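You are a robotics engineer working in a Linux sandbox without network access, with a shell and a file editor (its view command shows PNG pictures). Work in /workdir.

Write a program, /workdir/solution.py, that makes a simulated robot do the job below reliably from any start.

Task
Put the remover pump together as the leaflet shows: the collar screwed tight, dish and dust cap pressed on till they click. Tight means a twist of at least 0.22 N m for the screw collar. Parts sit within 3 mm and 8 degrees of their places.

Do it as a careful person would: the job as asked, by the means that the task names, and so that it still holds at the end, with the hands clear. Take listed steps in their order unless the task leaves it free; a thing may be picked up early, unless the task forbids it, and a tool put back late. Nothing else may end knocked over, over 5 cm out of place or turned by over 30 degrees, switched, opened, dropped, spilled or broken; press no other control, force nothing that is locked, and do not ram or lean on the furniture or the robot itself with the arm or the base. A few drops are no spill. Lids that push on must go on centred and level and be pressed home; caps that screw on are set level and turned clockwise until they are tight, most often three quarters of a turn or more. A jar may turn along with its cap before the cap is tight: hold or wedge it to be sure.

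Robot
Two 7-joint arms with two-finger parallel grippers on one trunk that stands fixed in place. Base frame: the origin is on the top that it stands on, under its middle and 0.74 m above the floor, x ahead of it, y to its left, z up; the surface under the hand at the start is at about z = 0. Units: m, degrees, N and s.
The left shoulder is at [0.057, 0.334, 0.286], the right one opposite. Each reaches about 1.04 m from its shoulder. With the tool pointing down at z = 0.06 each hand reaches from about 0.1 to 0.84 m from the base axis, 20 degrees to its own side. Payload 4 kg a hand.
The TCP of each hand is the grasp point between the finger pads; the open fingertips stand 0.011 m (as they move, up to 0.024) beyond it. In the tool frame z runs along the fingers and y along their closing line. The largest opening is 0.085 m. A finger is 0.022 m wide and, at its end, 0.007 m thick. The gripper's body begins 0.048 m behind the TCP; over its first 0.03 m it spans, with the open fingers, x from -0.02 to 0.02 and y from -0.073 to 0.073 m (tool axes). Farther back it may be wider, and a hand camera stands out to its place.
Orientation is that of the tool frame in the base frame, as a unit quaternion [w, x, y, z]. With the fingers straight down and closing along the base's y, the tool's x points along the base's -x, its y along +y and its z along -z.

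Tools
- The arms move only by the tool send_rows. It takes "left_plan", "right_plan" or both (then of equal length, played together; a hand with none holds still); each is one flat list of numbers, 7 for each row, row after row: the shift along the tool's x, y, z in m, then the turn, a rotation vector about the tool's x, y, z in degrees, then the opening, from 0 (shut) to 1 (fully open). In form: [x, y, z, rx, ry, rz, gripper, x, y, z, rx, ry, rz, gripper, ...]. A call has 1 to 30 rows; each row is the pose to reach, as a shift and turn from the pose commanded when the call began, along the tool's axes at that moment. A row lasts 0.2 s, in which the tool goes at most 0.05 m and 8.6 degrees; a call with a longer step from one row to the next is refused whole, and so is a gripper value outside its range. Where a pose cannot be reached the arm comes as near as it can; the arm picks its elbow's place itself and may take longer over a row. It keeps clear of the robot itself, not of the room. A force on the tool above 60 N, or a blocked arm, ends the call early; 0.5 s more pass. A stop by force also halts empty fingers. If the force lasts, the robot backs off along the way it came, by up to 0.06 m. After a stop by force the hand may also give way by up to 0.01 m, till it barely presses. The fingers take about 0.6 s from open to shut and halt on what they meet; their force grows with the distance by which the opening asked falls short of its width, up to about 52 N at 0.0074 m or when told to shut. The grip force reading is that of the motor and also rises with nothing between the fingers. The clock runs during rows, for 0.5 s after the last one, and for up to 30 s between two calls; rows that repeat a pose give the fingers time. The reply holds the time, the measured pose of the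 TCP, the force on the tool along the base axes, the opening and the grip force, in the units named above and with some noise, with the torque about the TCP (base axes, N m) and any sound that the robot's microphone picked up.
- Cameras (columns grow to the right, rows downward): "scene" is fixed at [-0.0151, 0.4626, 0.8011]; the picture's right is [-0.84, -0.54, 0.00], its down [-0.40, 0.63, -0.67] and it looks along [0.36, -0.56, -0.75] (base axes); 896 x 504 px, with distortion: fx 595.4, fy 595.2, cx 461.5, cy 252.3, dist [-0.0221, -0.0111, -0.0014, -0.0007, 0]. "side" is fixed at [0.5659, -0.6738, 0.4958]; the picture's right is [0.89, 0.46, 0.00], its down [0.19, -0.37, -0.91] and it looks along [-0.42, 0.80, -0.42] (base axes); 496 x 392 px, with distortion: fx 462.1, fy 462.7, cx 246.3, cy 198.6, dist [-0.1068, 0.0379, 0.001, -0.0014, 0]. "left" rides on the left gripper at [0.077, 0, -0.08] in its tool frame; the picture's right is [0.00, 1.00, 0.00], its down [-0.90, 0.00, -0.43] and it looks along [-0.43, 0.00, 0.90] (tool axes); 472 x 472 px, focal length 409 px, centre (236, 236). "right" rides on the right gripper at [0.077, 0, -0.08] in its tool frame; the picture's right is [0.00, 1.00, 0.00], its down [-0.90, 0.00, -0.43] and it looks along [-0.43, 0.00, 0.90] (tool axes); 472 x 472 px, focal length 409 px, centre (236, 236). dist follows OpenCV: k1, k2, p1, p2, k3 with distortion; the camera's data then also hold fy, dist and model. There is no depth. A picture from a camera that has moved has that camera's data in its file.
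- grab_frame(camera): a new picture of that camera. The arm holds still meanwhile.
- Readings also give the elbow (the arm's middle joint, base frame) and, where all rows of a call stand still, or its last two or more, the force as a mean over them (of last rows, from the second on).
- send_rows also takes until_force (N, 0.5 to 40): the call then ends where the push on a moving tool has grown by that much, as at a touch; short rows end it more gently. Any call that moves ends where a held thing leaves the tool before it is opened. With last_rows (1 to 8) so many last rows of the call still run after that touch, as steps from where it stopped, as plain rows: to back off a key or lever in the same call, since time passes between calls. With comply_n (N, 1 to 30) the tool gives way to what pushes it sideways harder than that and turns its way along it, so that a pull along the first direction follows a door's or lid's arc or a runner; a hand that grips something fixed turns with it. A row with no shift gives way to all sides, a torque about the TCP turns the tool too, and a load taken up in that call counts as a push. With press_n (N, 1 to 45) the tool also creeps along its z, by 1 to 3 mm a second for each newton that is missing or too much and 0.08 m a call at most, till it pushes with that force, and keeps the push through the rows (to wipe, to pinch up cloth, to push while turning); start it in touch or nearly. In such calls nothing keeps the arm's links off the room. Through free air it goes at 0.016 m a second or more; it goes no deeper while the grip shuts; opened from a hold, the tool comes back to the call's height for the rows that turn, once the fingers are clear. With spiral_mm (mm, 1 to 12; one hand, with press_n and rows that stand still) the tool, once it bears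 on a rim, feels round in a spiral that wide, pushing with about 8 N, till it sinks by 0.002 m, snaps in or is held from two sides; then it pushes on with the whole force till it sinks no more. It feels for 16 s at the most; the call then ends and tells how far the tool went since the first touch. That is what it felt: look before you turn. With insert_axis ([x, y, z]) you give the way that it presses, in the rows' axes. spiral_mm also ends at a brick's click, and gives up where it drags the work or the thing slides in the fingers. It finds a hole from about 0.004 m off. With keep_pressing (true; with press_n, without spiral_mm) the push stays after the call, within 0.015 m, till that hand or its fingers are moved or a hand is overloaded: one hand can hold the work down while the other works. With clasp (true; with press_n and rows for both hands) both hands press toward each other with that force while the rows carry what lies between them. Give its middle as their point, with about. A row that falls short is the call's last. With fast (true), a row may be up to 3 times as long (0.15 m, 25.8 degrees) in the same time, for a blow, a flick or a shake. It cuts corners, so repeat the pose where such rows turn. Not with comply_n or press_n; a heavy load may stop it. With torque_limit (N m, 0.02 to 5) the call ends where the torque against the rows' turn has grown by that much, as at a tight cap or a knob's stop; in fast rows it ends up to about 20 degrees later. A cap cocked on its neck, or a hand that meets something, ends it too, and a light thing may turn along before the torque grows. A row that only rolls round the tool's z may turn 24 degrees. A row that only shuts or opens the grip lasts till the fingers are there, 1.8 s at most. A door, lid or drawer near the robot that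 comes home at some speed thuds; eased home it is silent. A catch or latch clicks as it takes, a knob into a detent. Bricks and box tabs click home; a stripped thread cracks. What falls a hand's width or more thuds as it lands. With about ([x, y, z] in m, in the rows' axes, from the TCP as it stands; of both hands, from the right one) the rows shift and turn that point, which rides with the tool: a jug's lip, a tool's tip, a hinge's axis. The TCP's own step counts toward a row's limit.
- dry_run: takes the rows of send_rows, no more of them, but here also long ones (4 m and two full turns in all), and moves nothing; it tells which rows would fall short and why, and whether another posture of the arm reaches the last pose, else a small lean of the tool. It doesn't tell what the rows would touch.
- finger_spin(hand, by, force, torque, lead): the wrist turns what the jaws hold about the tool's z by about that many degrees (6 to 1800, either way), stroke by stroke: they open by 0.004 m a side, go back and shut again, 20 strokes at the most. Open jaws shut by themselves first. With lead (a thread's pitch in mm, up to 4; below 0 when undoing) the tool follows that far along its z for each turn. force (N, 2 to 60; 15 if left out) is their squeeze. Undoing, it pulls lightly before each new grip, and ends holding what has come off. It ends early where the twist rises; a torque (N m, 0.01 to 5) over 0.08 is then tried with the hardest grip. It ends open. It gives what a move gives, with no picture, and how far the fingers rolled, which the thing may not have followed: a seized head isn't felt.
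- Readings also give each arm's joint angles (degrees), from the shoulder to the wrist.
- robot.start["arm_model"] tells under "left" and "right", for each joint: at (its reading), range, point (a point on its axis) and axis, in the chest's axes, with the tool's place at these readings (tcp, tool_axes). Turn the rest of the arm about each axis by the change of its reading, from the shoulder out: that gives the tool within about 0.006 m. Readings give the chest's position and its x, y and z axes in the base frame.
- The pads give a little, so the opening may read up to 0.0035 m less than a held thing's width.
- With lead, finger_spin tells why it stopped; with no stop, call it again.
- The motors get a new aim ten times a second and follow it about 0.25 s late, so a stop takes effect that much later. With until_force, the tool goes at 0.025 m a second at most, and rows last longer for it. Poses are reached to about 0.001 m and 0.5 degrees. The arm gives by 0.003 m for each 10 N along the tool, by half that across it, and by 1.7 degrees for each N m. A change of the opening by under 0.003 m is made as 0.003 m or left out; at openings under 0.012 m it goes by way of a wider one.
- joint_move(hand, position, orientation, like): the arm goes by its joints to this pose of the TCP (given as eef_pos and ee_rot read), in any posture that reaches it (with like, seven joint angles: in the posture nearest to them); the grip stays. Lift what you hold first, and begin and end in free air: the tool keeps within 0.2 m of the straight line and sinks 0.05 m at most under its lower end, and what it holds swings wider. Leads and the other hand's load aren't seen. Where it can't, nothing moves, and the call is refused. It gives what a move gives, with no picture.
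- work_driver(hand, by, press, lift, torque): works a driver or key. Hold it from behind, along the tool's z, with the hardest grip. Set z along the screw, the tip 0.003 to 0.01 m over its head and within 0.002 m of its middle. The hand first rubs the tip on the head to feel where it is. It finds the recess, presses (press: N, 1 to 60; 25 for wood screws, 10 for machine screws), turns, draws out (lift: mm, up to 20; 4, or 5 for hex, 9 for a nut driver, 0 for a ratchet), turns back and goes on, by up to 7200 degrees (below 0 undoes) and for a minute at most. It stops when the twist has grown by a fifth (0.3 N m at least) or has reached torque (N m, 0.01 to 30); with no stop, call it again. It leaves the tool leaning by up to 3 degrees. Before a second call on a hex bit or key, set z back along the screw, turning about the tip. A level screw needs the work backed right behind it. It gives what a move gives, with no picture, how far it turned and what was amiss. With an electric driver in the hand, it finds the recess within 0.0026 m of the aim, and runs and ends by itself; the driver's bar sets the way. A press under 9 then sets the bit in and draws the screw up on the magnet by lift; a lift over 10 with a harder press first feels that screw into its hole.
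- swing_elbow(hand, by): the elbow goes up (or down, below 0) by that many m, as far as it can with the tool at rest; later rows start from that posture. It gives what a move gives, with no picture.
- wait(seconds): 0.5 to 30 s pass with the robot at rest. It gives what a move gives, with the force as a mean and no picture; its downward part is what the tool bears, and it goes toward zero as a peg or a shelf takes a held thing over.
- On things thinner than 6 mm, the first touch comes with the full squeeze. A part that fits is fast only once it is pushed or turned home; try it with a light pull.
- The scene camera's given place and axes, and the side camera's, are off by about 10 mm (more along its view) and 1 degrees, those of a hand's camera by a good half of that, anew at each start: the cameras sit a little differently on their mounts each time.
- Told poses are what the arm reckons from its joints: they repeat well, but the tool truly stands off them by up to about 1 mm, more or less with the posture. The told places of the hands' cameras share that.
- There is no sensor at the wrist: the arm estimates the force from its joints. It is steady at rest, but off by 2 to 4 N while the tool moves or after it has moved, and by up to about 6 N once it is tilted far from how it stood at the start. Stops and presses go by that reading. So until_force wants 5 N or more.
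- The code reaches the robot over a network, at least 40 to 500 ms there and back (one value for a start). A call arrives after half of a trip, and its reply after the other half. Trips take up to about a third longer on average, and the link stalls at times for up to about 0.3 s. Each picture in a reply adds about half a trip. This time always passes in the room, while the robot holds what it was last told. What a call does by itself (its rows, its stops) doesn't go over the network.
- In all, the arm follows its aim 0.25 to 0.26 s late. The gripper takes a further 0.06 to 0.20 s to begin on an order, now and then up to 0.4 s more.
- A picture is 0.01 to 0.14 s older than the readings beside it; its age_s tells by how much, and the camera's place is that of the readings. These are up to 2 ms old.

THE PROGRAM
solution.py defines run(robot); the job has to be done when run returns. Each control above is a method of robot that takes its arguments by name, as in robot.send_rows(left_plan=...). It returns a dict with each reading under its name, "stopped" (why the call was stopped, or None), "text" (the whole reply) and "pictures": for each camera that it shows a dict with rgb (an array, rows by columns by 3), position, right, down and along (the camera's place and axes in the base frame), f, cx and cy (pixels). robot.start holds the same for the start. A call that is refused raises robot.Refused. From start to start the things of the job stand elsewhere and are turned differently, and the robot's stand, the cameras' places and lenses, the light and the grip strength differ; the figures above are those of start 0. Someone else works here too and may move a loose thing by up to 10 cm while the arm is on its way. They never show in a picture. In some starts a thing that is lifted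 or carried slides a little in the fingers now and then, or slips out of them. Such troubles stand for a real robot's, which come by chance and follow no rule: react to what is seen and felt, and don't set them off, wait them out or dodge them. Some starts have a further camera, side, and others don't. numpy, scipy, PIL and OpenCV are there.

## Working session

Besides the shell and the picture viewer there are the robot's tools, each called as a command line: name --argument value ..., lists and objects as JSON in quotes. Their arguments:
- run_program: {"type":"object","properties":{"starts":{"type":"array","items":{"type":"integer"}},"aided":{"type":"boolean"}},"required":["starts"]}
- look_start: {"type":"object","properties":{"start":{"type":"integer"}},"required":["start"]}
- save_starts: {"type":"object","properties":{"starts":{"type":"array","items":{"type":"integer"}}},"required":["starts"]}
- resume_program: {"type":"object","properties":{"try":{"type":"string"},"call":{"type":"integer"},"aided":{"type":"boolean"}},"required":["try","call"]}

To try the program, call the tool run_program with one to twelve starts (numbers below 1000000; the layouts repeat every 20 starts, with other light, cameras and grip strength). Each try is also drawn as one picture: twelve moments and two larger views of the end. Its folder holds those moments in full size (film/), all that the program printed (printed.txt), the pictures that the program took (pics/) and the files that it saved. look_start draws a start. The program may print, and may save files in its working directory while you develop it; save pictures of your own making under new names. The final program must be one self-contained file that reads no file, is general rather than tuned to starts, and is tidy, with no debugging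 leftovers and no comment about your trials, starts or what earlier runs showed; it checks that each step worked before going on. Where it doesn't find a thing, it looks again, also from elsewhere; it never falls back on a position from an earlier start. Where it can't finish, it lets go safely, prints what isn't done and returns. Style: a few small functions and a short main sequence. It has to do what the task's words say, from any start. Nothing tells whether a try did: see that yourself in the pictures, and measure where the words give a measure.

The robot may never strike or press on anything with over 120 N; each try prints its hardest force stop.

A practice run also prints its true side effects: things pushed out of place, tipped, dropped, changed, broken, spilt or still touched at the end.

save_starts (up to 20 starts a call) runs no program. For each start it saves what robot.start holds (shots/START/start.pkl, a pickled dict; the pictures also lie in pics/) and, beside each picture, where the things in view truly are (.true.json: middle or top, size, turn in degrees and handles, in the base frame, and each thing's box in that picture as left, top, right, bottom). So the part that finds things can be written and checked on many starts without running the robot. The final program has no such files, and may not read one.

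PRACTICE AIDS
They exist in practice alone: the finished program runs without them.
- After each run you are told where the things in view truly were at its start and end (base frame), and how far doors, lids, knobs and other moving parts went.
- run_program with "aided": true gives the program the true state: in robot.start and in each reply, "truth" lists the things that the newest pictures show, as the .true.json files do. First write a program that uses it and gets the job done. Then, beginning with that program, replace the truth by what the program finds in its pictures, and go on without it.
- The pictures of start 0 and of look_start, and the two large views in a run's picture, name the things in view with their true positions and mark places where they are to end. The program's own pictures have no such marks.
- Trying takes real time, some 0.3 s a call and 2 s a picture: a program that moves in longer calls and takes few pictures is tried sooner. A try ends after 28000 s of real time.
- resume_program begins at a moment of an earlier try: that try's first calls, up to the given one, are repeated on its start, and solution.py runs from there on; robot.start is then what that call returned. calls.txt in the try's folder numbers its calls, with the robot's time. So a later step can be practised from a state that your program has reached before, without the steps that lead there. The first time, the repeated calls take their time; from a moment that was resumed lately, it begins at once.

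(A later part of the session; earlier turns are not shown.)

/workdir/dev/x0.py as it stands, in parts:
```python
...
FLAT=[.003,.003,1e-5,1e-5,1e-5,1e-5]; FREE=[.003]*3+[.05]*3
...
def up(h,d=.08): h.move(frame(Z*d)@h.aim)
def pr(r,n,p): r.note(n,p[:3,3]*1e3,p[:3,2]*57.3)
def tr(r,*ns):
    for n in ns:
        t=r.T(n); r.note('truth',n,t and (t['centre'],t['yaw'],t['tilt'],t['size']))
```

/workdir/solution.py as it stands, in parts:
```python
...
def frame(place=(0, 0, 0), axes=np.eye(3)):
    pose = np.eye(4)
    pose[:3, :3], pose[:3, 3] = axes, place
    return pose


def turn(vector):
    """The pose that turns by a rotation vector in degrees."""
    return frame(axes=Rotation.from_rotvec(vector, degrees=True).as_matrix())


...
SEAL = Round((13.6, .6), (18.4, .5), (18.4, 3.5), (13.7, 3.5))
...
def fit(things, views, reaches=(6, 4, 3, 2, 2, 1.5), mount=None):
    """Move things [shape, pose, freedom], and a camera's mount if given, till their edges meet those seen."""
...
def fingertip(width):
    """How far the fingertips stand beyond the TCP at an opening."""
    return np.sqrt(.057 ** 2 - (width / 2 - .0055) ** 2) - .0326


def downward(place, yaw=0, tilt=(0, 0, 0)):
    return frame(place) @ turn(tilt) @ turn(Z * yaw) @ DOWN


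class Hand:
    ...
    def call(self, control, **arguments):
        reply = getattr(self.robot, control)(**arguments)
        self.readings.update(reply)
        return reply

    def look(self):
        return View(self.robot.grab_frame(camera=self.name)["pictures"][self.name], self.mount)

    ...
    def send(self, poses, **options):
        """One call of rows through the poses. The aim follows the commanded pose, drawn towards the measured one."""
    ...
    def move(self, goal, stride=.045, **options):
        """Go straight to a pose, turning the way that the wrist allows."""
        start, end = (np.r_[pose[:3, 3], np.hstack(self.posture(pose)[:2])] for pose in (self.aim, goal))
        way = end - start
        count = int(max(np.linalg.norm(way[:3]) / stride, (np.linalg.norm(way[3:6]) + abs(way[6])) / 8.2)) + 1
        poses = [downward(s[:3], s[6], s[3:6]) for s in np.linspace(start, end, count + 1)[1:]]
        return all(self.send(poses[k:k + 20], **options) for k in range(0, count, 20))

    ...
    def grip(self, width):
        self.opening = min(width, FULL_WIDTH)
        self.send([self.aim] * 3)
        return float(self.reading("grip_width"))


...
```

```bash
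cd /workdir && cat dev/spy.py dev/x0.py dev/x2.py dev/lib.py dev/pics.py dev/t2.py
```

```text
# ---- development only
import pickle, sys, time, builtins
np.set_printoptions(precision=2,suppress=True,linewidth=200)
class Spy:
    def __init__(s,robot):
        s.r=robot; s.start=robot.start; s.Refused=robot.Refused; s.log=[]; s.last=robot.start; s.f=open('trace.txt','w'); s.n=0
        s.truth=robot.start.get('truth'); s.tag=''
    def T(s,n):
        for t in s.truth:
            if n in t['name'] and 'leaflet' not in t['name']: return t
    def note(s,*a):
        builtins.print('##',*a,file=s.f); s.f.flush()
    def __getattr__(s,name):
        def f(**kw):
            o=getattr(s.r,name)(**kw); s.n+=1
            if 'truth' in o: s.truth=o['truth']
            if name=='grab_frame':
                o['state']={k:v for k,v in s.last.items() if k!='pictures'}; o['name']=f'{s.n}{s.tag}'; s.log.append(o)
                s.f.write(f'{s.n} picture {kw["camera"]} {s.tag}\n')
            elif 'time' in o:
                s.last=o; h=kw.get('hand') or ('left' if 'left_plan' in kw else 'right')
                std=('time','left_','right_','chest','left joints','right joints')
                extra=[l for l in o['text'].split('\n') if not l.startswith(std)]
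                opt={k:v for k,v in kw.items() if not k.endswith('_plan') and k not in('hand','position','orientation','like')}
                s.f.write(f"{s.n} {h[0]} t={o['time']} p={np.round(np.array(o[h+'_eef_pos'])*1e3,1).tolist()} F={o[h+'_force']} M={o[h+'_moment']} w={o[h+'_grip_width']*1e3:.1f}/{o[h+'_grip_force']} {opt or ''} {extra or ''} q={[int(x) for x in o[h+'_joint angles']]}\n".replace(', ',' '))
            else: s.f.write(f"{s.n} {name} {o['text']}\n")
            s.f.flush(); return o
        return f
    def save(s): pickle.dump(s.log,open('log.pkl','wb'))
M0={'left':frame(np.array([1.76,-7.54,2.06])*MM)@turn([.13,.2,-.24]),'right':frame(np.array([.78,1.02,-7.25])*MM)@turn([-.02,-.09,.76])}
FLAT=[.003,.003,1e-5,1e-5,1e-5,1e-5]; FREE=[.003]*3+[.05]*3
def setup(robot):
    r=Spy(robot); rd=dict(robot.start); L,R=Hand(r,'left',rd),Hand(r,'right',rd)
    for h in (L,R): h.mount[:]=M0[h.name]; h.opening=min(float(h.reading('grip_width')),.085)
    return r,L,R
def up(h,d=.08): h.move(frame(Z*d)@h.aim)
def pr(r,n,p): r.note(n,p[:3,3]*1e3,p[:3,2]*57.3)
def tr(r,*ns):
    for n in ns:
        t=r.T(n); r.note('truth',n,t and (t['centre'],t['yaw'],t['tilt'],t['size']))
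def run(robot):
    r,L,R=setup(robot)
    try: main(r,L,R)
    finally: r.save()
def park(h):
    g=downward([.3,h.side*.62,.28],h.side*(50+130)); h.move(g)
    h.call('joint_move',hand=h.name,position=g[:3,3].tolist(),orientation=np.roll(Rotation.from_matrix(g[:3,:3]).as_quat(),1).tolist(),like=[-50,10,0,108,0,62,50]); h.aim=g
def main(r,L,R):
    park(R)
    L.opening=.055
    seal=frame([.2352,.081,.018]); bottle=frame([.3256,.0014,.0105])
    g=downward(seal[:3,3]+Z*(fingertip(.036)-.0003),97)
    L.move(frame(Z*.1)@g); L.move(frame(Z*.03)@g)
    seal=fit([[SEAL,seal,FLAT]],[L.look()])[0]; pr(r,'seal',seal)
    g=downward(seal[:3,3]+Z*(fingertip(.036)-.0003),97); L.settle(g)
    for w in (.037,.034,.031):
        L.grip(w); L.look()
    L.grip(.04); L.grip(.033)
    held=inverse(L.pose)@seal
    up(L,.11); v=L.look(); s=fit([[SEAL,L.pose@held,FREE]],[v])[0]; pr(r,'inhand',inverse(L.pose)@s); tr(r,'seal'); held=inverse(L.pose)@s
    L.move(downward(bottle[:3,3]+Z*.115,97)); v=L.look()
    bottle,s=fit([[BOTTLE,bottle,FLAT],[SEAL,L.pose@held,FREE]],[v]); pr(r,'bottle',bottle); pr(r,'seal',s)
    d=bottle[:3,3]-s[:3,3]; d[2]=0
    g=frame(d)@L.pose; L.settle(g)
    L.move(frame(-Z*.018)@L.aim,stride=.002,until_force=5); L.look(); tr(r,'seal')
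    L.grip(.055); up(L,.03); L.look(); tr(r,'seal','bottle')
    # barrel
    up(L,.04)
    bar=frame([.2493,.2125,.0195])@swing(Z,[.93,-.29,.24])@frame([0,0,-.0435])
    a=bar[:3,2]; c=carry(bar,[0,0,.060]); yaw=np.degrees(np.arctan2(a[1],a[0]))
    g=downward(c+Z*(fingertip(.02)-.008),yaw); L.opening=.04
    L.move(frame(Z*.1)@g); L.settle(g); L.grip(.017); held=inverse(L.pose)@bar
    up(L,.15)
    g=downward([.3,0,.2],270,[-50,0,0]); L.move(downward([.3,.1,.22],150)); L.move(g); 
    bar=L.pose@held; a=bar[:3,2]; R.opening=.045
    g=downward(carry(bar,[0,0,.079+fingertip(.02)]),-90,turn_of(swing(Z,a)))
    R.move(g@frame(-Z*.1)); R.move(g@frame(-Z*.025))
    b2=fit([[BARREL,bar,FREE]],[R.look()],(10,8,6,4,3,2,2))[0]; pr(r,'bar by right',b2)
    g=downward(carry(b2,[0,0,.079+fingertip(.02)]),-90,turn_of(swing(Z,b2[:3,2])))
    R.settle(g); R.grip(.016); held=inverse(R.pose)@b2
    L.grip(.045); L.move(L.aim@frame(-Z*.06)); park(L)
    R.move(downward(bottle[:3,3]+Z*.19,-90)); v=R.look()
    bottle,bar=fit([[BOTTLE,bottle,FLAT],[BARREL,R.pose@held,FREE]],[v]); held=inverse(R.pose)@bar;pr(r,'held',held)
    def over(H,h,b): 
        p=H.pose@held; p=swing(p[:3,2],Z)@frame(axes=p[:3,:3]); p[:3,3]=b[:3,3]+Z*h; return p@inverse(held)
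    R.settle(over(R,.045,bottle))
    R.move(over(R,.003,bottle),stride=.004,until_force=6)
    R.grip(.04); up(R,.03); bar=fit([[BARREL,frame(Z*.0062)@bottle,FREE]],[R.look()])[0]; pr(r,'bar',bar); tr(r,'barrel','seal','bottle')
    for H,sh,c,n,depth,w,yaw,low in ((R,SPRING,[.2735,-.0493,.0105],'spring',.010,.013,-10,.0705),(L,PLUNGER,[.2255,.1605,.0105],'plunger',.012,.0078,60,.07)):
        p=frame(c); H.opening=.03
        if H is L: up(R,.06); park(R)
        g=downward(p[:3,3]+Z*(sh.height-depth+fingertip(w)),yaw)
        H.move(frame(Z*.11)@g); H.move(frame(Z*.03)@g); p=fit([[sh,p,FLAT]],[H.look()])[0]; pr(r,n,p)
        g=downward(p[:3,3]+Z*(sh.height-depth+fingertip(w)),yaw); H.settle(g); H.grip(w-.003); held=inverse(H.pose)@p; pr(r,'held',held)
        up(H,.12); H.move(over(H,.095,bar)); v=H.look(); tr(r,n)
        bar,p=fit([[BARREL,bar,FLAT],[sh,H.pose@held,[.001]*3+[.02]*3]],[v]); held=inverse(H.pose)@p; pr(r,'held',held); pr(r,'bar',bar)
        H.settle(over(H,.090,bar)); H.move(over(H,low,bar),stride=.002,until_force=5); H.look(); tr(r,n)
        H.grip(.03); up(H,.03); H.look(); tr(r,n,'barrel')
    # collar
    H=L; H.opening=.07; p=frame([.381,.103,.0205])@swing(Z,[.25,.04,.97])@frame([0,0,-.0154]); up(H,.03)
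    def cg(p): return downward(carry(p,[0,0,.008+fingertip(.047)]),9,turn_of(swing(Z,p[:3,2])))
    H.move(cg(p)@frame(-Z*.12)); H.move(cg(p)@frame(-Z*.04)); p=fit([[COLLAR,p,FREE]],[H.look()])[0]; pr(r,'collar',p)
    H.settle(cg(p)); H.grip(.04); held=inverse(H.pose)@p; pr(r,'held',held); up(H,.14)
    H.move(over(H,.125,bottle)); v=H.look()
    bottle,p=fit([[BOTTLE,bottle,FLAT],[COLLAR,H.pose@held,FREE]],[v]); held=inverse(H.pose)@p; pr(r,'held',held); pr(r,'bottle',bottle)
    H.settle(over(H,.105,bottle)); H.look()
    H.move(over(H,.06,bottle),stride=.003,until_force=8); H.look(); tr(r,'collar','plunger','bottle')
import glob,pickle,json,sys
for _f in sorted(glob.glob('/workdir/src/[a-c]_*.py')): exec(compile(open(_f).read(),_f,'exec'))
def views(f,h,mount):
    out=[]
    for o in pickle.load(open(f,'rb')):
        if h in o['pictures']:
            v=View(o['pictures'][h],mount); v.rgb=o['pictures'][h]['rgb']; v.name=o.get('name'); v.o=o; out.append(v)
    return out
def truth(s):
    T={}
    for f in glob.glob(f'/workdir/shots/{s%20}/pics/*.true.json'):
        for t in json.load(open(f))['things']: T[t['name'].split()[-1]]=t
    return T
def overlay(v,things,sc=3,crop=None,col=(0,0,255)):
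    im=cv2.resize(v.rgb[...,::-1],None,fx=sc,fy=sc,interpolation=cv2.INTER_CUBIC)
    for sh,pose in things:
        _,px,_=v.outline(sh,pose)
        for p in px: cv2.circle(im,tuple(int(x) for x in ((p+.5)*sc-.5)*16),14,col,-1,cv2.LINE_AA,4)
    if crop is not None:
        c,r=crop; c=np.int32((v.project(np.array(c))+.5)*sc); r=int(r*sc)
        im=cv2.copyMakeBorder(im,2000,2000,2000,2000,0); c=np.clip(c,-1000,2400)+2000; im=im[c[1]-r:c[1]+r,c[0]-r:c[0]+r].copy()
    cv2.putText(im,str(v.name),(3,14),0,.5,(0,255,255)); return im
def mont(ims,cols,f='v/a.png'):
    h=max(i.shape[0] for i in ims); w=max(i.shape[1] for i in ims)
    M=np.zeros((-(-len(ims)//cols)*h,cols*w,3),np.uint8)
    for k,i in enumerate(ims): M[k//cols*h:k//cols*h+i.shape[0],k%cols*w:k%cols*w+i.shape[1]]=i
    cv2.imwrite(f,M)
np.set_printoptions(precision=2,suppress=True,linewidth=170)
import sys,pickle,cv2,numpy as np
d,cols,sc=sys.argv[1],int(sys.argv[2]),float(sys.argv[3]); sel=sys.argv[4:]
L=pickle.load(open(d+'/log.pkl','rb')); ims=[]
import re
for o in L:
    n=int(re.match(r'\d+',o['name']).group())
    if sel and not any(int(s.split('-')[0])<=n<=int(s.split('-')[-1]) for s in sel): continue
    for c,p in o['pictures'].items():
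        im=cv2.resize(p['rgb'][...,::-1],(int(472*sc),int(472*sc*p['rgb'].shape[0]/p['rgb'].shape[1])),interpolation=cv2.INTER_AREA if sc<1 else cv2.INTER_CUBIC); cv2.putText(im,o['name']+' '+c[0],(3,14),0,.5,(0,0,255)); ims.append(im)
h=w=int(472*sc); M=np.zeros((-(-len(ims)//cols)*h,cols*w,3),np.uint8)
for k,i in enumerate(ims): M[k//cols*h:k//cols*h+i.shape[0],k%cols*w:k%cols*w+i.shape[1]]=i
cv2.imwrite('/workdir/v/a.png',M)
exec(open('dev/lib.py').read())
M={}
for h in('left','right'):
    m=np.load(f'dev/m0_{h}.npy'); M[h]=frame(m[:3])@turn(np.degrees(m[3:6]))
V={h:views('runs/003_start0/log.pkl',h,M[h])+views('runs/005_start0/log.pkl',h,M[h]) for h in M}
T=truth(0)
FLAT=[.01,.01,1e-5,1e-5,1e-5,.1]; FREE=[.005]*3+[.1]*3
SH=dict(bottle=BOTTLE,seal=SEAL,barrel=BARREL,spring=SPRING,plunger=PLUNGER,collar=COLLAR,dish=DISH,cap=CAP)
def init(n):
    t=T[n]; p=frame(t['centre'])
    if n=='barrel': p=p@turn(Z*-21)@turn(Y*76)
    if n=='collar': p=p@turn(Z*7)@turn(Y*14)
    return p@frame([0,0,-SH[n].height/2])
def shape_fit(sh,pose,vs,reach=2.5):
    S=sh.section; A=[];b=[];w=[];pose0=pose
    for v in vs:
        pose=fit([[sh,pose0,[.0005]*3+[.003]*3]],[v],(3,2,2))[0]
        pts,px,nr=v.outline(sh,pose,MM)
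        if not len(pts): continue
        m,s=v.nearest_edges(px,nr,reach); g=v.sensitivity(pts,nr)@pose[:3,:3]; L=carry(inverse(pose),pts)
        rh=np.c_[np.hypot(L[:,0],L[:,1]),L[:,2]]; gr=(g[:,:2]*L[:,:2]).sum(1)/rh[:,0]
        for q,a,c,mm,ss in zip(rh,gr,g[:,2],m,s):
            row=np.zeros(S.shape); d=np.linalg.norm(S-q,axis=1)
            if d.min()<1e-6: row[d.argmin()]=a,c
            else:
                for i in range(len(S)):
                    j=(i+1)%len(S); l=np.linalg.norm(S[j]-S[i])
                    if abs(d[i]+d[j]-l)<1e-7: row[i]=np.array([a,c])*d[j]/l; row[j]=np.array([a,c])*d[i]/l
            A.append(row.ravel()*MM); b.append(mm); w.append(ss)
    A,b,w=map(np.array,(A,b,w)); x=np.zeros(A.shape[1])
    for sc in (2,1,.7,.5,.5):
        t=w/(1+((b-A@x)/sc)**2)**2; x=np.linalg.solve(A.T*t@A+np.eye(len(x))*3,A.T*t@b)
    for i in range(len(S)):
        k=(abs(A[:,2*i])+abs(A[:,2*i+1]))>0
        print('   ',S[i]*1e3,'->',S[i]*1e3+x[2*i:2*i+2],k.sum(),round(t[k].mean(),2) if k.any() else '')
if __name__=='__main__':
  for h in M:
    board=frame([.286,-.004,0])@turn(Z*7)
    P=fit([[BOARD,board,FLAT],[BOTTLE,init('bottle'),FLAT],[SEAL,init('seal'),FLAT]],V[h],(8,6,4,3,2,2,1.5),M[h])
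    print(h,M[h][:3,3]*1e3,turn_of(M[h]),[p[:3,3]*1e3 for p in P],turn_of(P[0]))
    np.save(f'dev/M0_{h}.npy',M[h])
    for a,b in BOARD.segments:
        L=Lines([a*1e3,b*1e3]); A=[];m=[]
        for v in V[h]:
            pts,px,nr=v.outline(L,P[0])
            if len(pts):
                mm,s=v.nearest_edges(px,nr,3); g=v.sensitivity(pts,nr)@P[0][:3,:3]; A.append(g*MM); m.append(mm)
        if not A or True: continue
        A=np.vstack(A);m=np.concatenate(m);x=np.zeros(3)
        for sc in (2,1,.5,.5):
            t=1/(1+((m-A@x)/sc)**2)**2; x=np.linalg.solve(A.T*t@A+np.eye(3),A.T*t@m)
        print((a+b)*500,x,len(m),round(t.mean(),2))
    ims=[]
    for n in (('bottle','seal','barrel','plunger','collar') if h=='left' else ('cap','dish','spring')):
        p=fit([[SH[n],init(n),FREE]],V[h])[0]; print(n,carry(p,[0,0,SH[n].height/2])*1e3,p[:3,2])
        shape_fit(SH[n],p,V[h])
        for v in [v for v in V[h] if v.name.startswith(n)][:2]: ims.append(overlay(v,[(SH[n],p)],2,(carry(p,[0,0,SH[n].height/2]),110)) if n in('bottle','barrel') else overlay(v,[(SH[n],p)],3.4,(carry(p,[0,0,SH[n].height/2]),64)))
    if h=='left': I=ims
  mont(I+ims,4)
```

```bash
cd /workdir && cat runs/007_start0/trace.txt | cut -c1-230 | sed -n '1,45p;135,175p'; cat runs/007_start0/calls.txt | tail -5
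```

```text
1 r t=4.6 p=[317.3 -585.6 283.0] F=[0.2 0.4 -0.1] M=[-0.05 0.17 -0.03] w=85.1/0.1   q=[-67 11 -27 100 5 70 55]
2 r t=5.6 p=[299.7 -620.0 279.4] F=[1.1 0.3 -0.1] M=[-0.04 0.29 0.05] w=85.1/0.0   q=[-69 12 -22 98 5 70 44]
3 r t=7.8 p=[300.0 -620.0 279.8] F=[-1.2 0.6 -0.9] M=[-0.14 -0.07 0.0] w=85.1/0.0   q=[-44 11 7 99 -1 69 52]
4 l t=10.9 p=[234.9 81.5 139.8] F=[1.2 0.8 0.8] M=[-0.03 0.16 -0.11] w=55.1/0.1   q=[31 17 -28 125 12 40 14]
5 l t=11.9 p=[235.6 81.2 70.5] F=[-1.3 -0.7 1.9] M=[0.1 -0.23 0.06] w=55.1/0.0   q=[38 27 -21 130 22 25 5]
6 picture left 
## seal [235.33  81.25  18.  ] [-0.   0.  57.3]
7 l t=12.9 p=[235.6 81.3 40.9] F=[-0.6 -1.7 1.0] M=[0.38 0.04 0.13] w=55.1/0.0   q=[42 31 -16 132 25 19 2]
8 l t=14.3 p=[235.5 81.4 40.9] F=[-0.3 -1.8 0.8] M=[0.39 0.07 0.14] w=37.4/0.2   q=[42 31 -16 132 25 19 2]
9 picture left 
10 l t=15.6 p=[235.5 81.3 40.9] F=[-0.4 -1.7 0.7] M=[0.37 0.06 0.14] w=34.4/0.5   q=[42 31 -16 132 25 19 2]
11 picture left 
12 l t=17.2 p=[235.5 81.3 40.9] F=[0.1 -1.7 0.6] M=[0.37 0.11 0.13] w=30.7/0.3   q=[42 31 -16 132 25 19 2]
13 picture left 
14 l t=18.7 p=[235.5 81.3 40.9] F=[-0.1 -1.7 0.8] M=[0.37 0.1 0.14] w=39.6/0.1   q=[42 31 -16 132 25 19 2]
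15 l t=20.1 p=[235.5 81.3 41.0] F=[-0.1 -1.9 1.6] M=[0.4 0.1 0.12] w=33.3/1.0   q=[42 31 -16 132 25 19 2]
16 l t=21.3 p=[234.8 81.6 151.2] F=[-0.5 -0.7 -0.3] M=[0.2 -0.03 0.03] w=32.9/0.0   q=[29 15 -30 124 11 42 15]
17 picture left 
## inhand [ 0.44 -0.69 22.82] [ -0.22  -0.1  -57.3 ]
## truth seal ([0.236, 0.082, 0.02], -83.0, 0, [0.037, 0.037, 0.004])
18 l t=22.8 p=[325.5 0.5 125.4] F=[0.4 0.1 1.7] M=[0.16 0.06 0.01] w=32.9/0.0   q=[33 31 -25 105 18 47 15]
19 picture left 
## bottle [325.65   1.83  10.5 ] [ 0.   0.  57.3]
## seal [326.31   0.28 102.14] [-0.04 -0.31 57.3 ]
20 l t=23.8 p=[324.9 1.9 125.1] F=[1.0 -1.1 0.4] M=[0.36 0.12 -0.05] w=32.9/0.1   q=[33 31 -25 106 18 47 14]
21 l t=26.4 p=[325.0 1.6 111.0] F=[-0.6 1.2 2.8] M=[0.03 -0.06 0.01] w=32.9/0.1 {'until_force': 5} ["stopped in row 10 (left hand): the force on the tool changed by as much as was asked; the commanded pose now lies on the row's li
22 picture left 
## truth seal ([0.236, 0.082, 0.02], -83.0, 0, [0.037, 0.037, 0.004])
23 l t=27.9 p=[325.0 1.6 111.0] F=[-0.6 0.9 1.8] M=[0.04 -0.09 0.01] w=54.8/0.2   q=[33 32 -25 106 19 44 14]
24 l t=28.7 p=[324.4 1.5 141.8] F=[-0.5 -0.9 -1.9] M=[0.35 -0.19 -0.22] w=54.8/0.1   q=[32 29 -26 104 17 49 15]
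25 picture left 
## truth seal ([0.236, 0.082, 0.02], -83.0, 0, [0.037, 0.037, 0.004])
## truth bottle ([0.326, 0.001, 0.051], -83.0, 0, [0.054, 0.054, 0.081])
26 l t=29.6 p=[324.6 1.0 181.7] F=[-0.8 -0.1 -1.1] M=[0.06 -0.07 -0.06] w=54.8/0.1   q=[31 26 -28 101 14 56 18]
27 l t=33.0 p=[264.7 208.4 140.0] F=[0.0 -1.5 1.5] M=[0.44 -0.06 -0.06] w=40.0/0.1   q=[-24 18 -66 135 25 40 136]
28 l t=34.3 p=[264.4 208.5 40.1] F=[0.1 -1.7 1.6] M=[0.51 -0.16 0.01] w=40.0/0.0   q=[7 31 -31 143 60 17 103]
29 l t=35.1 p=[265.2 207.5 39.1] F=[-0.2 0.2 2.4] M=[0.23 -0.14 0.04] w=40.0/0.0   q=[7 31 -30 143 60 17 103]
30 l t=35.9 p=[264.8 208.3 39.8] F=[-1.0 -0.8 0.9] M=[0.34 -0.22 -0.06] w=40.0/0.0   q=[7 31 -30 143 60 17 103]
31 l t=36.7 p=[263.8 207.4 39.5] F=[0.2 0.1 0.1] M=[0.24 0.01 -0.05] w=40.0/0.1   q=[7 31 -30 143 60 17 103]
32 l t=37.5 p=[264.7 208.1 39.8] F=[0.0 0.0 -0.6] M=[0.26 -0.01 -0.06] w=40.0/0.1   q=[7 31 -30 143 60 17 103]
33 l t=38.3 p=[264.6 208.1 39.7] F=[-0.2 -0.1 -0.4] M=[0.27 -0.02 -0.06] w=40.0/0.0   q=[7 31 -30 143 60 17 103]
34 l t=39.7 p=[264.9 207.7 39.8] F=[-0.8 0.1 0.3] M=[0.13 -0.11 -0.1] w=19.6/20.1   q=[7 31 -30 143 60 17 103]
35 l t=41.3 p=[264.9 207.2 189.9] F=[-0.7 -1.9 0.5] M=[0.47 -0.15 -0.11] w=19.6/19.9   q=[-44 11 -82 129 14 50 150]
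36 l t=45.9 p=[298.3 104.2 218.1] F=[-1.7 1.0 0.1] M=[0.1 -0.17 0.02] w=19.6/19.5   q=[10 12 -38 113 9 57 -15]
37 l t=46.7 p=[300.1 99.0 219.7] F=[0.1 1.1 -0.1] M=[0.04 -0.04 0.06] w=19.6/20.0   q=[12 12 -37 112 9 57 -23]
107 l t=137.4 p=[325.1 0.7 167.7] F=[0.1 0.4 -0.2] M=[0.08 0.04 -0.18] w=30.0/0.1   q=[24 29 -38 102 22 56 47]
108 picture left 
## truth plunger ([0.326, 0.002, 0.109], -83.0, 0, [0.014, 0.014, 0.032])
## truth barrel ([0.326, 0.002, 0.06], -14.0, 0, [0.036, 0.036, 0.087])
109 l t=138.9 p=[324.9 0.5 197.4] F=[0.4 0.1 -0.4] M=[0.04 0.01 -0.08] w=69.9/0.0   q=[23 27 -39 99 20 60 49]
110 l t=141.3 p=[413.9 109.3 150.3] F=[-2.0 -1.9 1.6] M=[0.33 -0.39 -0.12] w=69.9/0.1   q=[-5 45 -54 92 25 69 117]
111 l t=142.2 p=[393.7 105.4 72.9] F=[1.0 -0.7 0.4] M=[0.28 0.3 0.08] w=69.9/0.0   q=[-2 50 -49 100 30 57 112]
112 picture left 
## collar [377.28 102.35   5.39] [14.15  1.95 55.49]
113 l t=143.2 p=[384.7 103.6 34.1] F=[0.4 -1.9 2.1] M=[0.36 0.03 -0.03] w=69.9/0.0   q=[0 53 -46 103 33 51 109]
114 l t=144.8 p=[384.4 103.7 34.1] F=[0.1 -1.5 2.5] M=[0.33 -0.01 -0.01] w=46.6/35.9   q=[0 53 -46 103 33 51 109]
## held [ 0.01 -0.42 29.61] [ -0.29   0.11 -57.3 ]
115 l t=146.3 p=[384.3 103.0 174.8] F=[0.6 0.8 0.8] M=[0.05 0.06 0.02] w=46.6/35.3   q=[-5 40 -56 95 23 69 114]
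116 l t=147.6 p=[325.4 2.6 164.7] F=[0.1 -1.9 0.2] M=[0.57 -0.05 -0.1] w=46.6/35.3   q=[17 34 -50 102 31 58 90]
117 picture left 
## held [ 0.37 -0.51 29.12] [ -0.64  -0.59 -57.29]
## bottle [324.92   0.93  10.5 ] [ 0.  -0.  57.3]
118 l t=148.5 p=[324.2 2.1 143.9] F=[-0.7 0.1 -0.3] M=[0.22 -0.32 0.16] w=46.6/35.9   q=[18 35 -49 104 33 54 88]
119 l t=149.3 p=[324.8 1.1 144.6] F=[-0.7 -0.2 0.1] M=[0.22 -0.2 0.05] w=46.6/35.6   q=[18 35 -49 104 33 54 88]
120 l t=150.1 p=[324.8 1.2 144.6] F=[-0.8 -0.3 0.0] M=[0.22 -0.22 0.05] w=46.6/35.4   q=[18 35 -49 104 33 54 88]
121 l t=150.9 p=[325.2 2.7 144.5] F=[-0.7 -2.1 0.0] M=[0.44 -0.24 0.05] w=46.2/35.8   q=[18 35 -49 105 33 54 88]
122 l t=151.7 p=[324.2 1.9 144.7] F=[0.1 -1.4 -0.4] M=[0.32 -0.09 0.04] w=46.2/35.5   q=[18 35 -49 105 33 54 88]
123 l t=152.5 p=[325.0 1.1 144.5] F=[-0.2 -0.6 -0.2] M=[0.27 -0.1 0.03] w=46.2/35.5   q=[18 35 -49 104 33 54 88]
124 picture left 
125 l t=155.9 p=[325.1 1.6 114.7] F=[0.6 -0.1 1.7] M=[0.2 0.28 -0.02] w=46.2/35.2 {'until_force': 8} ["stopped in row 13 (left hand): the force on the tool changed by as much as was asked; the commanded pose now lies on the row's 
126 picture left 
## truth collar ([0.326, 0.001, 0.101], 92.0, 0, [0.047, 0.047, 0.031])
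## truth plunger ([0.326, 0.002, 0.109], -83.0, 0, [0.014, 0.014, 0.032])
## truth bottle ([0.325, 0.001, 0.051], -83.0, 0, [0.054, 0.054, 0.081])
122 151.7 s send_rows
123 152.5 s send_rows
124 152.6 s grab_frame
125 155.9 s send_rows
126 156.0 s grab_frame
```

View /workdir/start0/pics/000_scene.png

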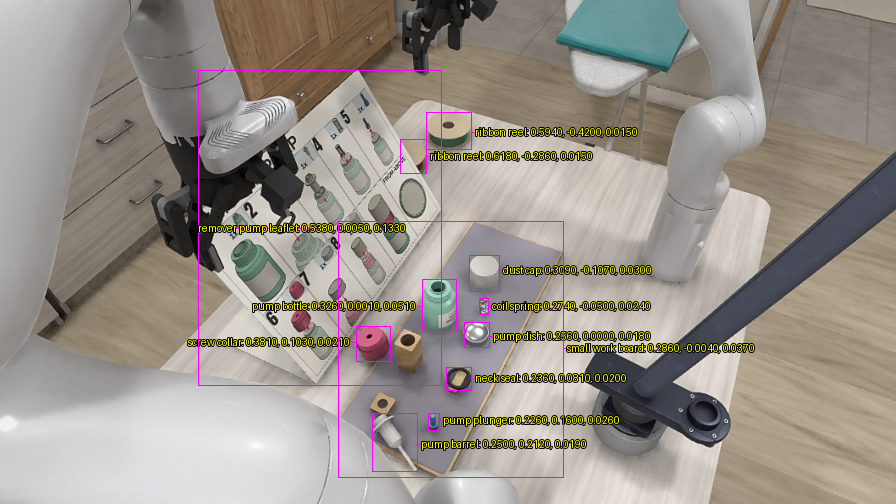

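```bash
cd /workdir && python3 dev/pics.py runs/007_start0 3 1.1 6-17 126
```

```text
(no output)
```

View /workdir/v/a.png

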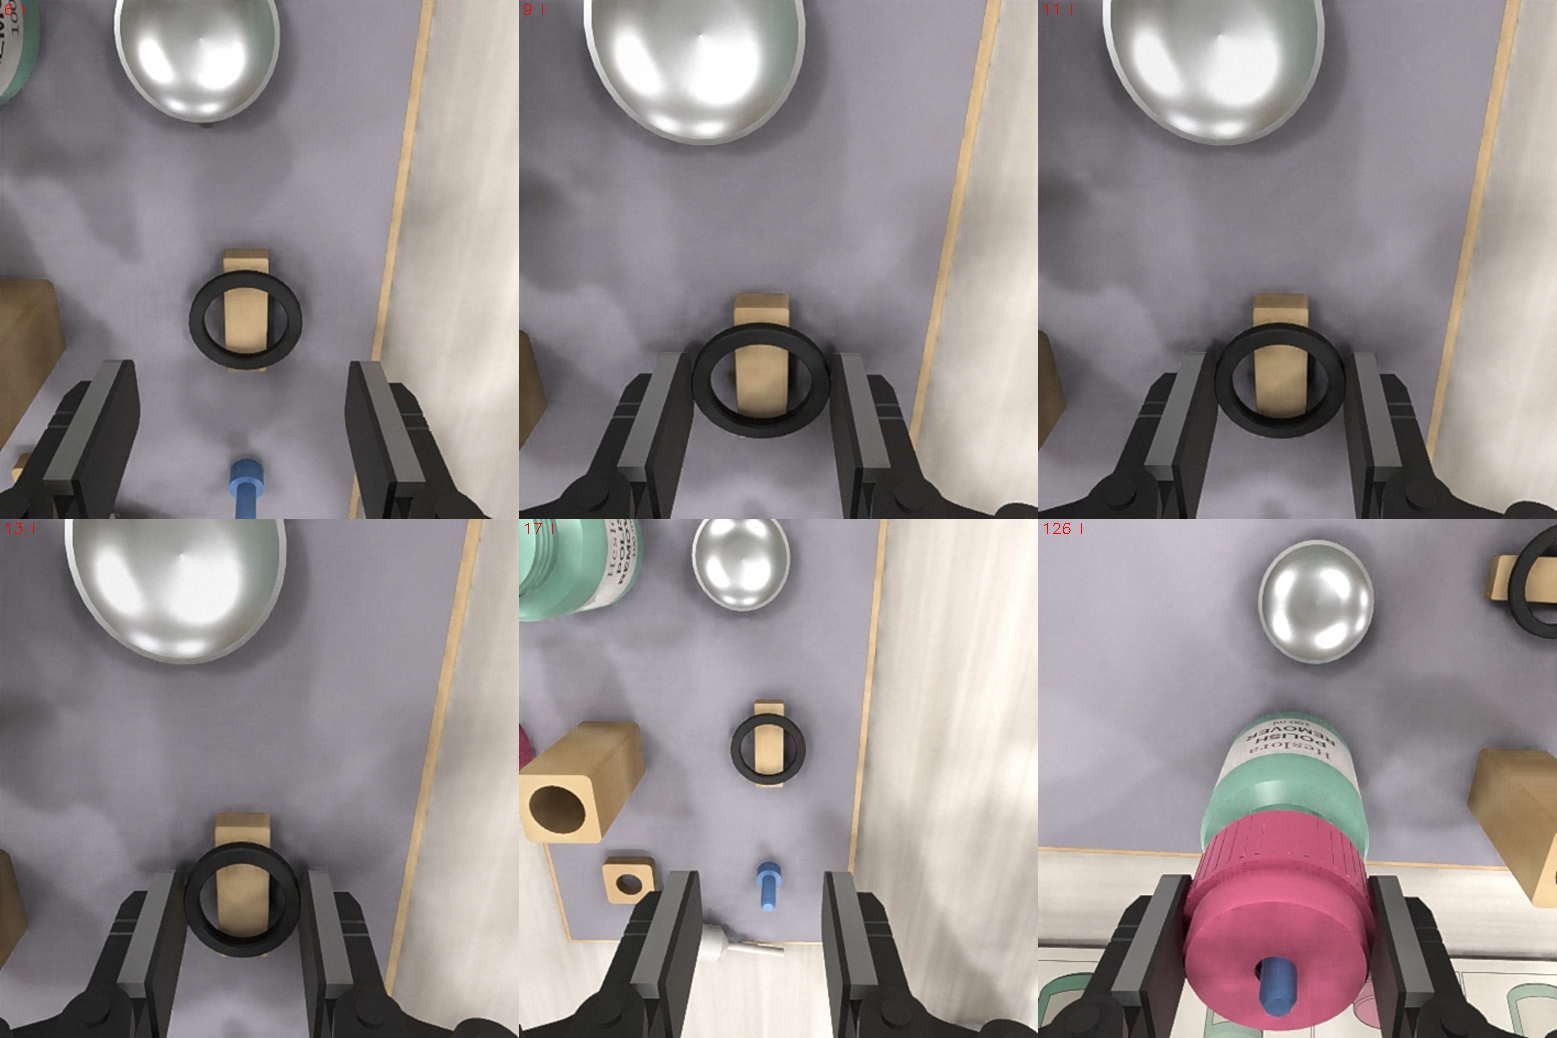

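```bash
cd /workdir && cat > dev/x3.py <<'EOF'
def main(r,L,R):
    if r.start['time']>100: return screw(r,L,R)
    L.opening=.048
    seal=frame([.2353,.0812,.018])
    def at(z,w,d=0): return downward(seal[:3,3]*[1,1,0]+Z*(z+fingertip(w)),97)@frame(Y*d)
    L.move(frame(Z*.1)@at(.015,.03))
    for w in (.033,.029,.025):
        L.move(at(.015,w)); L.grip(w); L.look(); up(L,.015); L.look(); tr(r,'seal'); L.move(at(.015,w),stride=.005); L.grip(.048)
    up(L,.02); seal=fit([[SEAL,seal,FLAT]],[L.look()])[0]; pr(r,'seal',seal)
    L.grip(.018); L.move(at(.028,.018,.0132)); L.look(); L.move(at(.0185,.018,.0132),stride=.002,until_force=6); L.look()
    L.grip(.011); L.look(); L.grip(.007); L.look(); up(L,.015); L.look(); tr(r,'seal')
def screw(r,L,R):
    L.opening=.04
    def st(): L.look(); tr(r,'collar','bottle','barrel','plunger')
    L.send([L.aim]*8,press_n=12); L.aim=L.pose; st()
    L.send([L.aim@turn(Z*a) for a in range(8,81,8)],press_n=20,torque_limit=.3); L.aim=L.pose; st()
    for k in range(3):
        L.call('finger_spin',hand='left',by=360,force=15,torque=.3,lead=3); L.aim=L.pose; st()
EOF
cat src/[a-e]_*.py dev/spy.py dev/x0.py dev/x3.py > solution.py
```

```text
(no output)
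```

run_program --starts '[0]' --aided true

```text
start 0: the program crashed; ended at 0 s after 0 calls; force stops 0; side effects: none; picture: runs/008_start0/film.png
truly, at the start (base frame, m): neck seal middle [0.236, 0.081, 0.02], turned -83.0 degrees; pump barrel middle [0.25, 0.212, 0.019], turned 69.0 degrees; coil spring middle [0.274, -0.05, 0.024], turned 60.0 degrees; pump plunger middle [0.226, 0.16, 0.026], turned -83.0 degrees; screw collar middle [0.381, 0.103, 0.021], turned 92.0 degrees; pump dish middle [0.256, 0.0, 0.018], turned 13.0 degrees; dust cap middle [0.309, -0.107, 0.03], turned 167.0 degrees; ribbon reel middle [0.618, -0.286, 0.015], turned 7.0 degrees; remover pump leaflet middle [0.538, 0.005, 0.133], turned -82.0 degrees; ribbon reel middle [0.594, -0.42, 0.015], turned 7.0 degrees; pump bottle middle [0.326, 0.001, 0.051], turned -83.0 degrees; wrapping paper pack middle [0.522, 0.458, 0.016], turned -80.0 degrees; small work board middle [0.286, -0.004, 0.037], turned -83.0 degrees
truly, at the end (base frame, m): neck seal middle [0.236, 0.081, 0.02], turned -83.0 degrees; pump barrel middle [0.25, 0.212, 0.019], turned 69.0 degrees; coil spring middle [0.274, -0.05, 0.024], turned 60.0 degrees; pump plunger middle [0.226, 0.16, 0.026], turned -83.0 degrees; screw collar middle [0.381, 0.103, 0.021], turned 92.0 degrees; pump dish middle [0.256, 0.0, 0.018], turned 13.0 degrees; dust cap middle [0.309, -0.107, 0.03], turned 167.0 degrees; ribbon reel middle [0.618, -0.286, 0.015], turned 7.0 degrees; remover pump leaflet middle [0.538, 0.005, 0.133], turned -82.0 degrees; ribbon reel middle [0.594, -0.42, 0.015], turned 7.0 degrees; pump bottle middle [0.326, 0.001, 0.051], turned -83.0 degrees; wrapping paper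 pack middle [0.522, 0.458, 0.016], turned -80.0 degrees; small work board middle [0.286, -0.004, 0.037], turned -83.0 degrees
Traceback (most recent call last):
KeyError: 'run'
```

resume_program --try "007_start0" --call 126 --aided true

```text
start 0: the program crashed; ended at 156 s after 0 calls; force stops 0; side effects: rp collar is still touched; picture: runs/009_start0/film.png
truly, at the start (base frame, m): neck seal middle [0.236, 0.081, 0.02], turned -83.0 degrees; pump barrel middle [0.25, 0.212, 0.019], turned 69.0 degrees; coil spring middle [0.274, -0.05, 0.024], turned 60.0 degrees; pump plunger middle [0.226, 0.16, 0.026], turned -83.0 degrees; screw collar middle [0.381, 0.103, 0.021], turned 92.0 degrees; pump dish middle [0.256, 0.0, 0.018], turned 13.0 degrees; dust cap middle [0.309, -0.107, 0.03], turned 167.0 degrees; ribbon reel middle [0.618, -0.286, 0.015], turned 7.0 degrees; remover pump leaflet middle [0.538, 0.005, 0.133], turned -82.0 degrees; ribbon reel middle [0.594, -0.42, 0.015], turned 7.0 degrees; pump bottle middle [0.326, 0.001, 0.051], turned -83.0 degrees; wrapping paper pack middle [0.522, 0.458, 0.016], turned -80.0 degrees; small work board middle [0.286, -0.004, 0.037], turned -83.0 degrees
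truly, at the end (base frame, m): neck seal middle [0.236, 0.082, 0.02], turned -83.0 degrees; pump barrel middle [0.325, 0.002, 0.06], turned -15.0 degrees; coil spring middle [0.325, 0.002, 0.079], turned 63.0 degrees; pump plunger middle [0.326, 0.002, 0.109], turned -83.0 degrees; screw collar middle [0.326, 0.001, 0.101], turned 92.0 degrees; pump dish middle [0.256, 0.0, 0.018], turned 13.0 degrees; dust cap middle [0.287, -0.166, 0.03], turned 166.0 degrees; pump bottle middle [0.325, 0.001, 0.051], turned -83.0 degrees; small work board middle [0.286, -0.004, 0.037], turned -83.0 degrees; remover pump leaflet middle [0.538, 0.005, 0.133], turned -82.0 degrees; hand towel middle [0.379, -0.893, 0.15], its own corners [[0.28, -1.124, 0.142], [0.288, -1.122, 0.148], [0.293, -1.124, 0.154], [0.284, -1.107, 0.16]], 26% lying open; ribbon reel middle [0.618, -0.286, 0.015], turned 7.0 degrees
Traceback (most recent call last):
KeyError: 'run'
```

```bash
cd /workdir && grep -c "def run" dev/x0.py dev/x2.py; sed -n '1,7p' dev/x2.py >> dev/x0.py && tail -9 dev/x0.py | cut -c1-120 && cat src/[a-e]_*.py dev/spy.py dev/x0.py dev/x3.py > solution.py && python3 -c "
import runpy; d=runpy.run_path('solution.py'); print('run' in d, 'main' in d)"
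```

```text
dev/x0.py:0
dev/x2.py:1
    for n in ns:
        t=r.T(n); r.note('truth',n,t and (t['centre'],t['yaw'],t['tilt'],t['size']))
def run(robot):
    r,L,R=setup(robot)
    try: main(r,L,R)
    finally: r.save()
def park(h):
    g=downward([.3,h.side*.62,.28],h.side*(50+130)); h.move(g)
    h.call('joint_move',hand=h.name,position=g[:3,3].tolist(),orientation=np.roll(Rotation.from_matrix(g[:3,:3]).as_quat
True True
```

run_program --starts '[0]' --aided true

```text
start 0: the program ran to its end; ended at 31 s after 35 calls; force stops 0; side effects: rp seal is still touched; picture: runs/010_start0/film.png
truly, at the start (base frame, m): neck seal middle [0.236, 0.081, 0.02], turned -83.0 degrees; pump barrel middle [0.25, 0.212, 0.019], turned 69.0 degrees; coil spring middle [0.274, -0.05, 0.024], turned 60.0 degrees; pump plunger middle [0.226, 0.16, 0.026], turned -83.0 degrees; screw collar middle [0.381, 0.103, 0.021], turned 92.0 degrees; pump dish middle [0.256, 0.0, 0.018], turned 13.0 degrees; dust cap middle [0.309, -0.107, 0.03], turned 167.0 degrees; ribbon reel middle [0.618, -0.286, 0.015], turned 7.0 degrees; remover pump leaflet middle [0.538, 0.005, 0.133], turned -82.0 degrees; ribbon reel middle [0.594, -0.42, 0.015], turned 7.0 degrees; pump bottle middle [0.326, 0.001, 0.051], turned -83.0 degrees; wrapping paper pack middle [0.522, 0.458, 0.016], turned -80.0 degrees; small work board middle [0.286, -0.004, 0.037], turned -83.0 degrees
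truly, at the end (base frame, m): neck seal middle [0.236, 0.081, 0.035], turned -82.0 degrees; pump barrel middle [0.25, 0.212, 0.019], turned 69.0 degrees; coil spring middle [0.274, -0.05, 0.024], turned 60.0 degrees; pump plunger middle [0.226, 0.16, 0.026], turned -83.0 degrees; screw collar middle [0.381, 0.103, 0.021], turned 92.0 degrees; pump dish middle [0.257, 0.0, 0.018], turned 13.0 degrees; dust cap middle [0.309, -0.107, 0.03], turned 167.0 degrees; small work board middle [0.286, -0.004, 0.037], turned -83.0 degrees; pump bottle middle [0.326, 0.001, 0.051], turned -83.0 degrees; remover pump leaflet middle [0.538, 0.005, 0.133], turned -82.0 degrees; ribbon reel middle [0.618, -0.286, 0.015], turned 7.0 degrees; ribbon reel middle [0.594, -0.42, 0.015], turned 7.0 degrees
```

resume_program --try "007_start0" --call 126 --aided true

```text
start 0: the program ran to its end; ended at 259 s after 10 calls; force stops 0; side effects: none; picture: runs/011_start0/film.png
truly, at the start (base frame, m): neck seal middle [0.236, 0.081, 0.02], turned -83.0 degrees; pump barrel middle [0.25, 0.212, 0.019], turned 69.0 degrees; coil spring middle [0.274, -0.05, 0.024], turned 60.0 degrees; pump plunger middle [0.226, 0.16, 0.026], turned -83.0 degrees; screw collar middle [0.381, 0.103, 0.021], turned 92.0 degrees; pump dish middle [0.256, 0.0, 0.018], turned 13.0 degrees; dust cap middle [0.309, -0.107, 0.03], turned 167.0 degrees; ribbon reel middle [0.618, -0.286, 0.015], turned 7.0 degrees; remover pump leaflet middle [0.538, 0.005, 0.133], turned -82.0 degrees; ribbon reel middle [0.594, -0.42, 0.015], turned 7.0 degrees; pump bottle middle [0.326, 0.001, 0.051], turned -83.0 degrees; wrapping paper pack middle [0.522, 0.458, 0.016], turned -80.0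 degrees; small work board middle [0.286, -0.004, 0.037], turned -83.0 degrees
truly, at the end (base frame, m): neck seal middle [0.236, 0.082, 0.02], turned -83.0 degrees; pump plunger middle [0.326, 0.0, 0.109], turned 106.0 degrees; screw collar middle [0.325, 0.001, 0.099], turned 8.0 degrees; pump dish middle [0.257, 0.0, 0.018], turned 13.0 degrees; dust cap middle [0.287, -0.166, 0.03], turned 166.0 degrees; pump bottle middle [0.325, 0.001, 0.051], turned 107.0 degrees; small work board middle [0.286, -0.004, 0.037], turned -83.0 degrees; remover pump leaflet middle [0.538, 0.005, 0.133], turned -82.0 degrees; hand towel middle [0.379, -0.893, 0.15], its own corners [[0.28, -1.124, 0.142], [0.288, -1.122, 0.148], [0.293, -1.124, 0.154], [0.284, -1.107, 0.16]], 26% lying open; ribbon reel middle [0.618, -0.286, 0.015], turned 7.0 degrees
```

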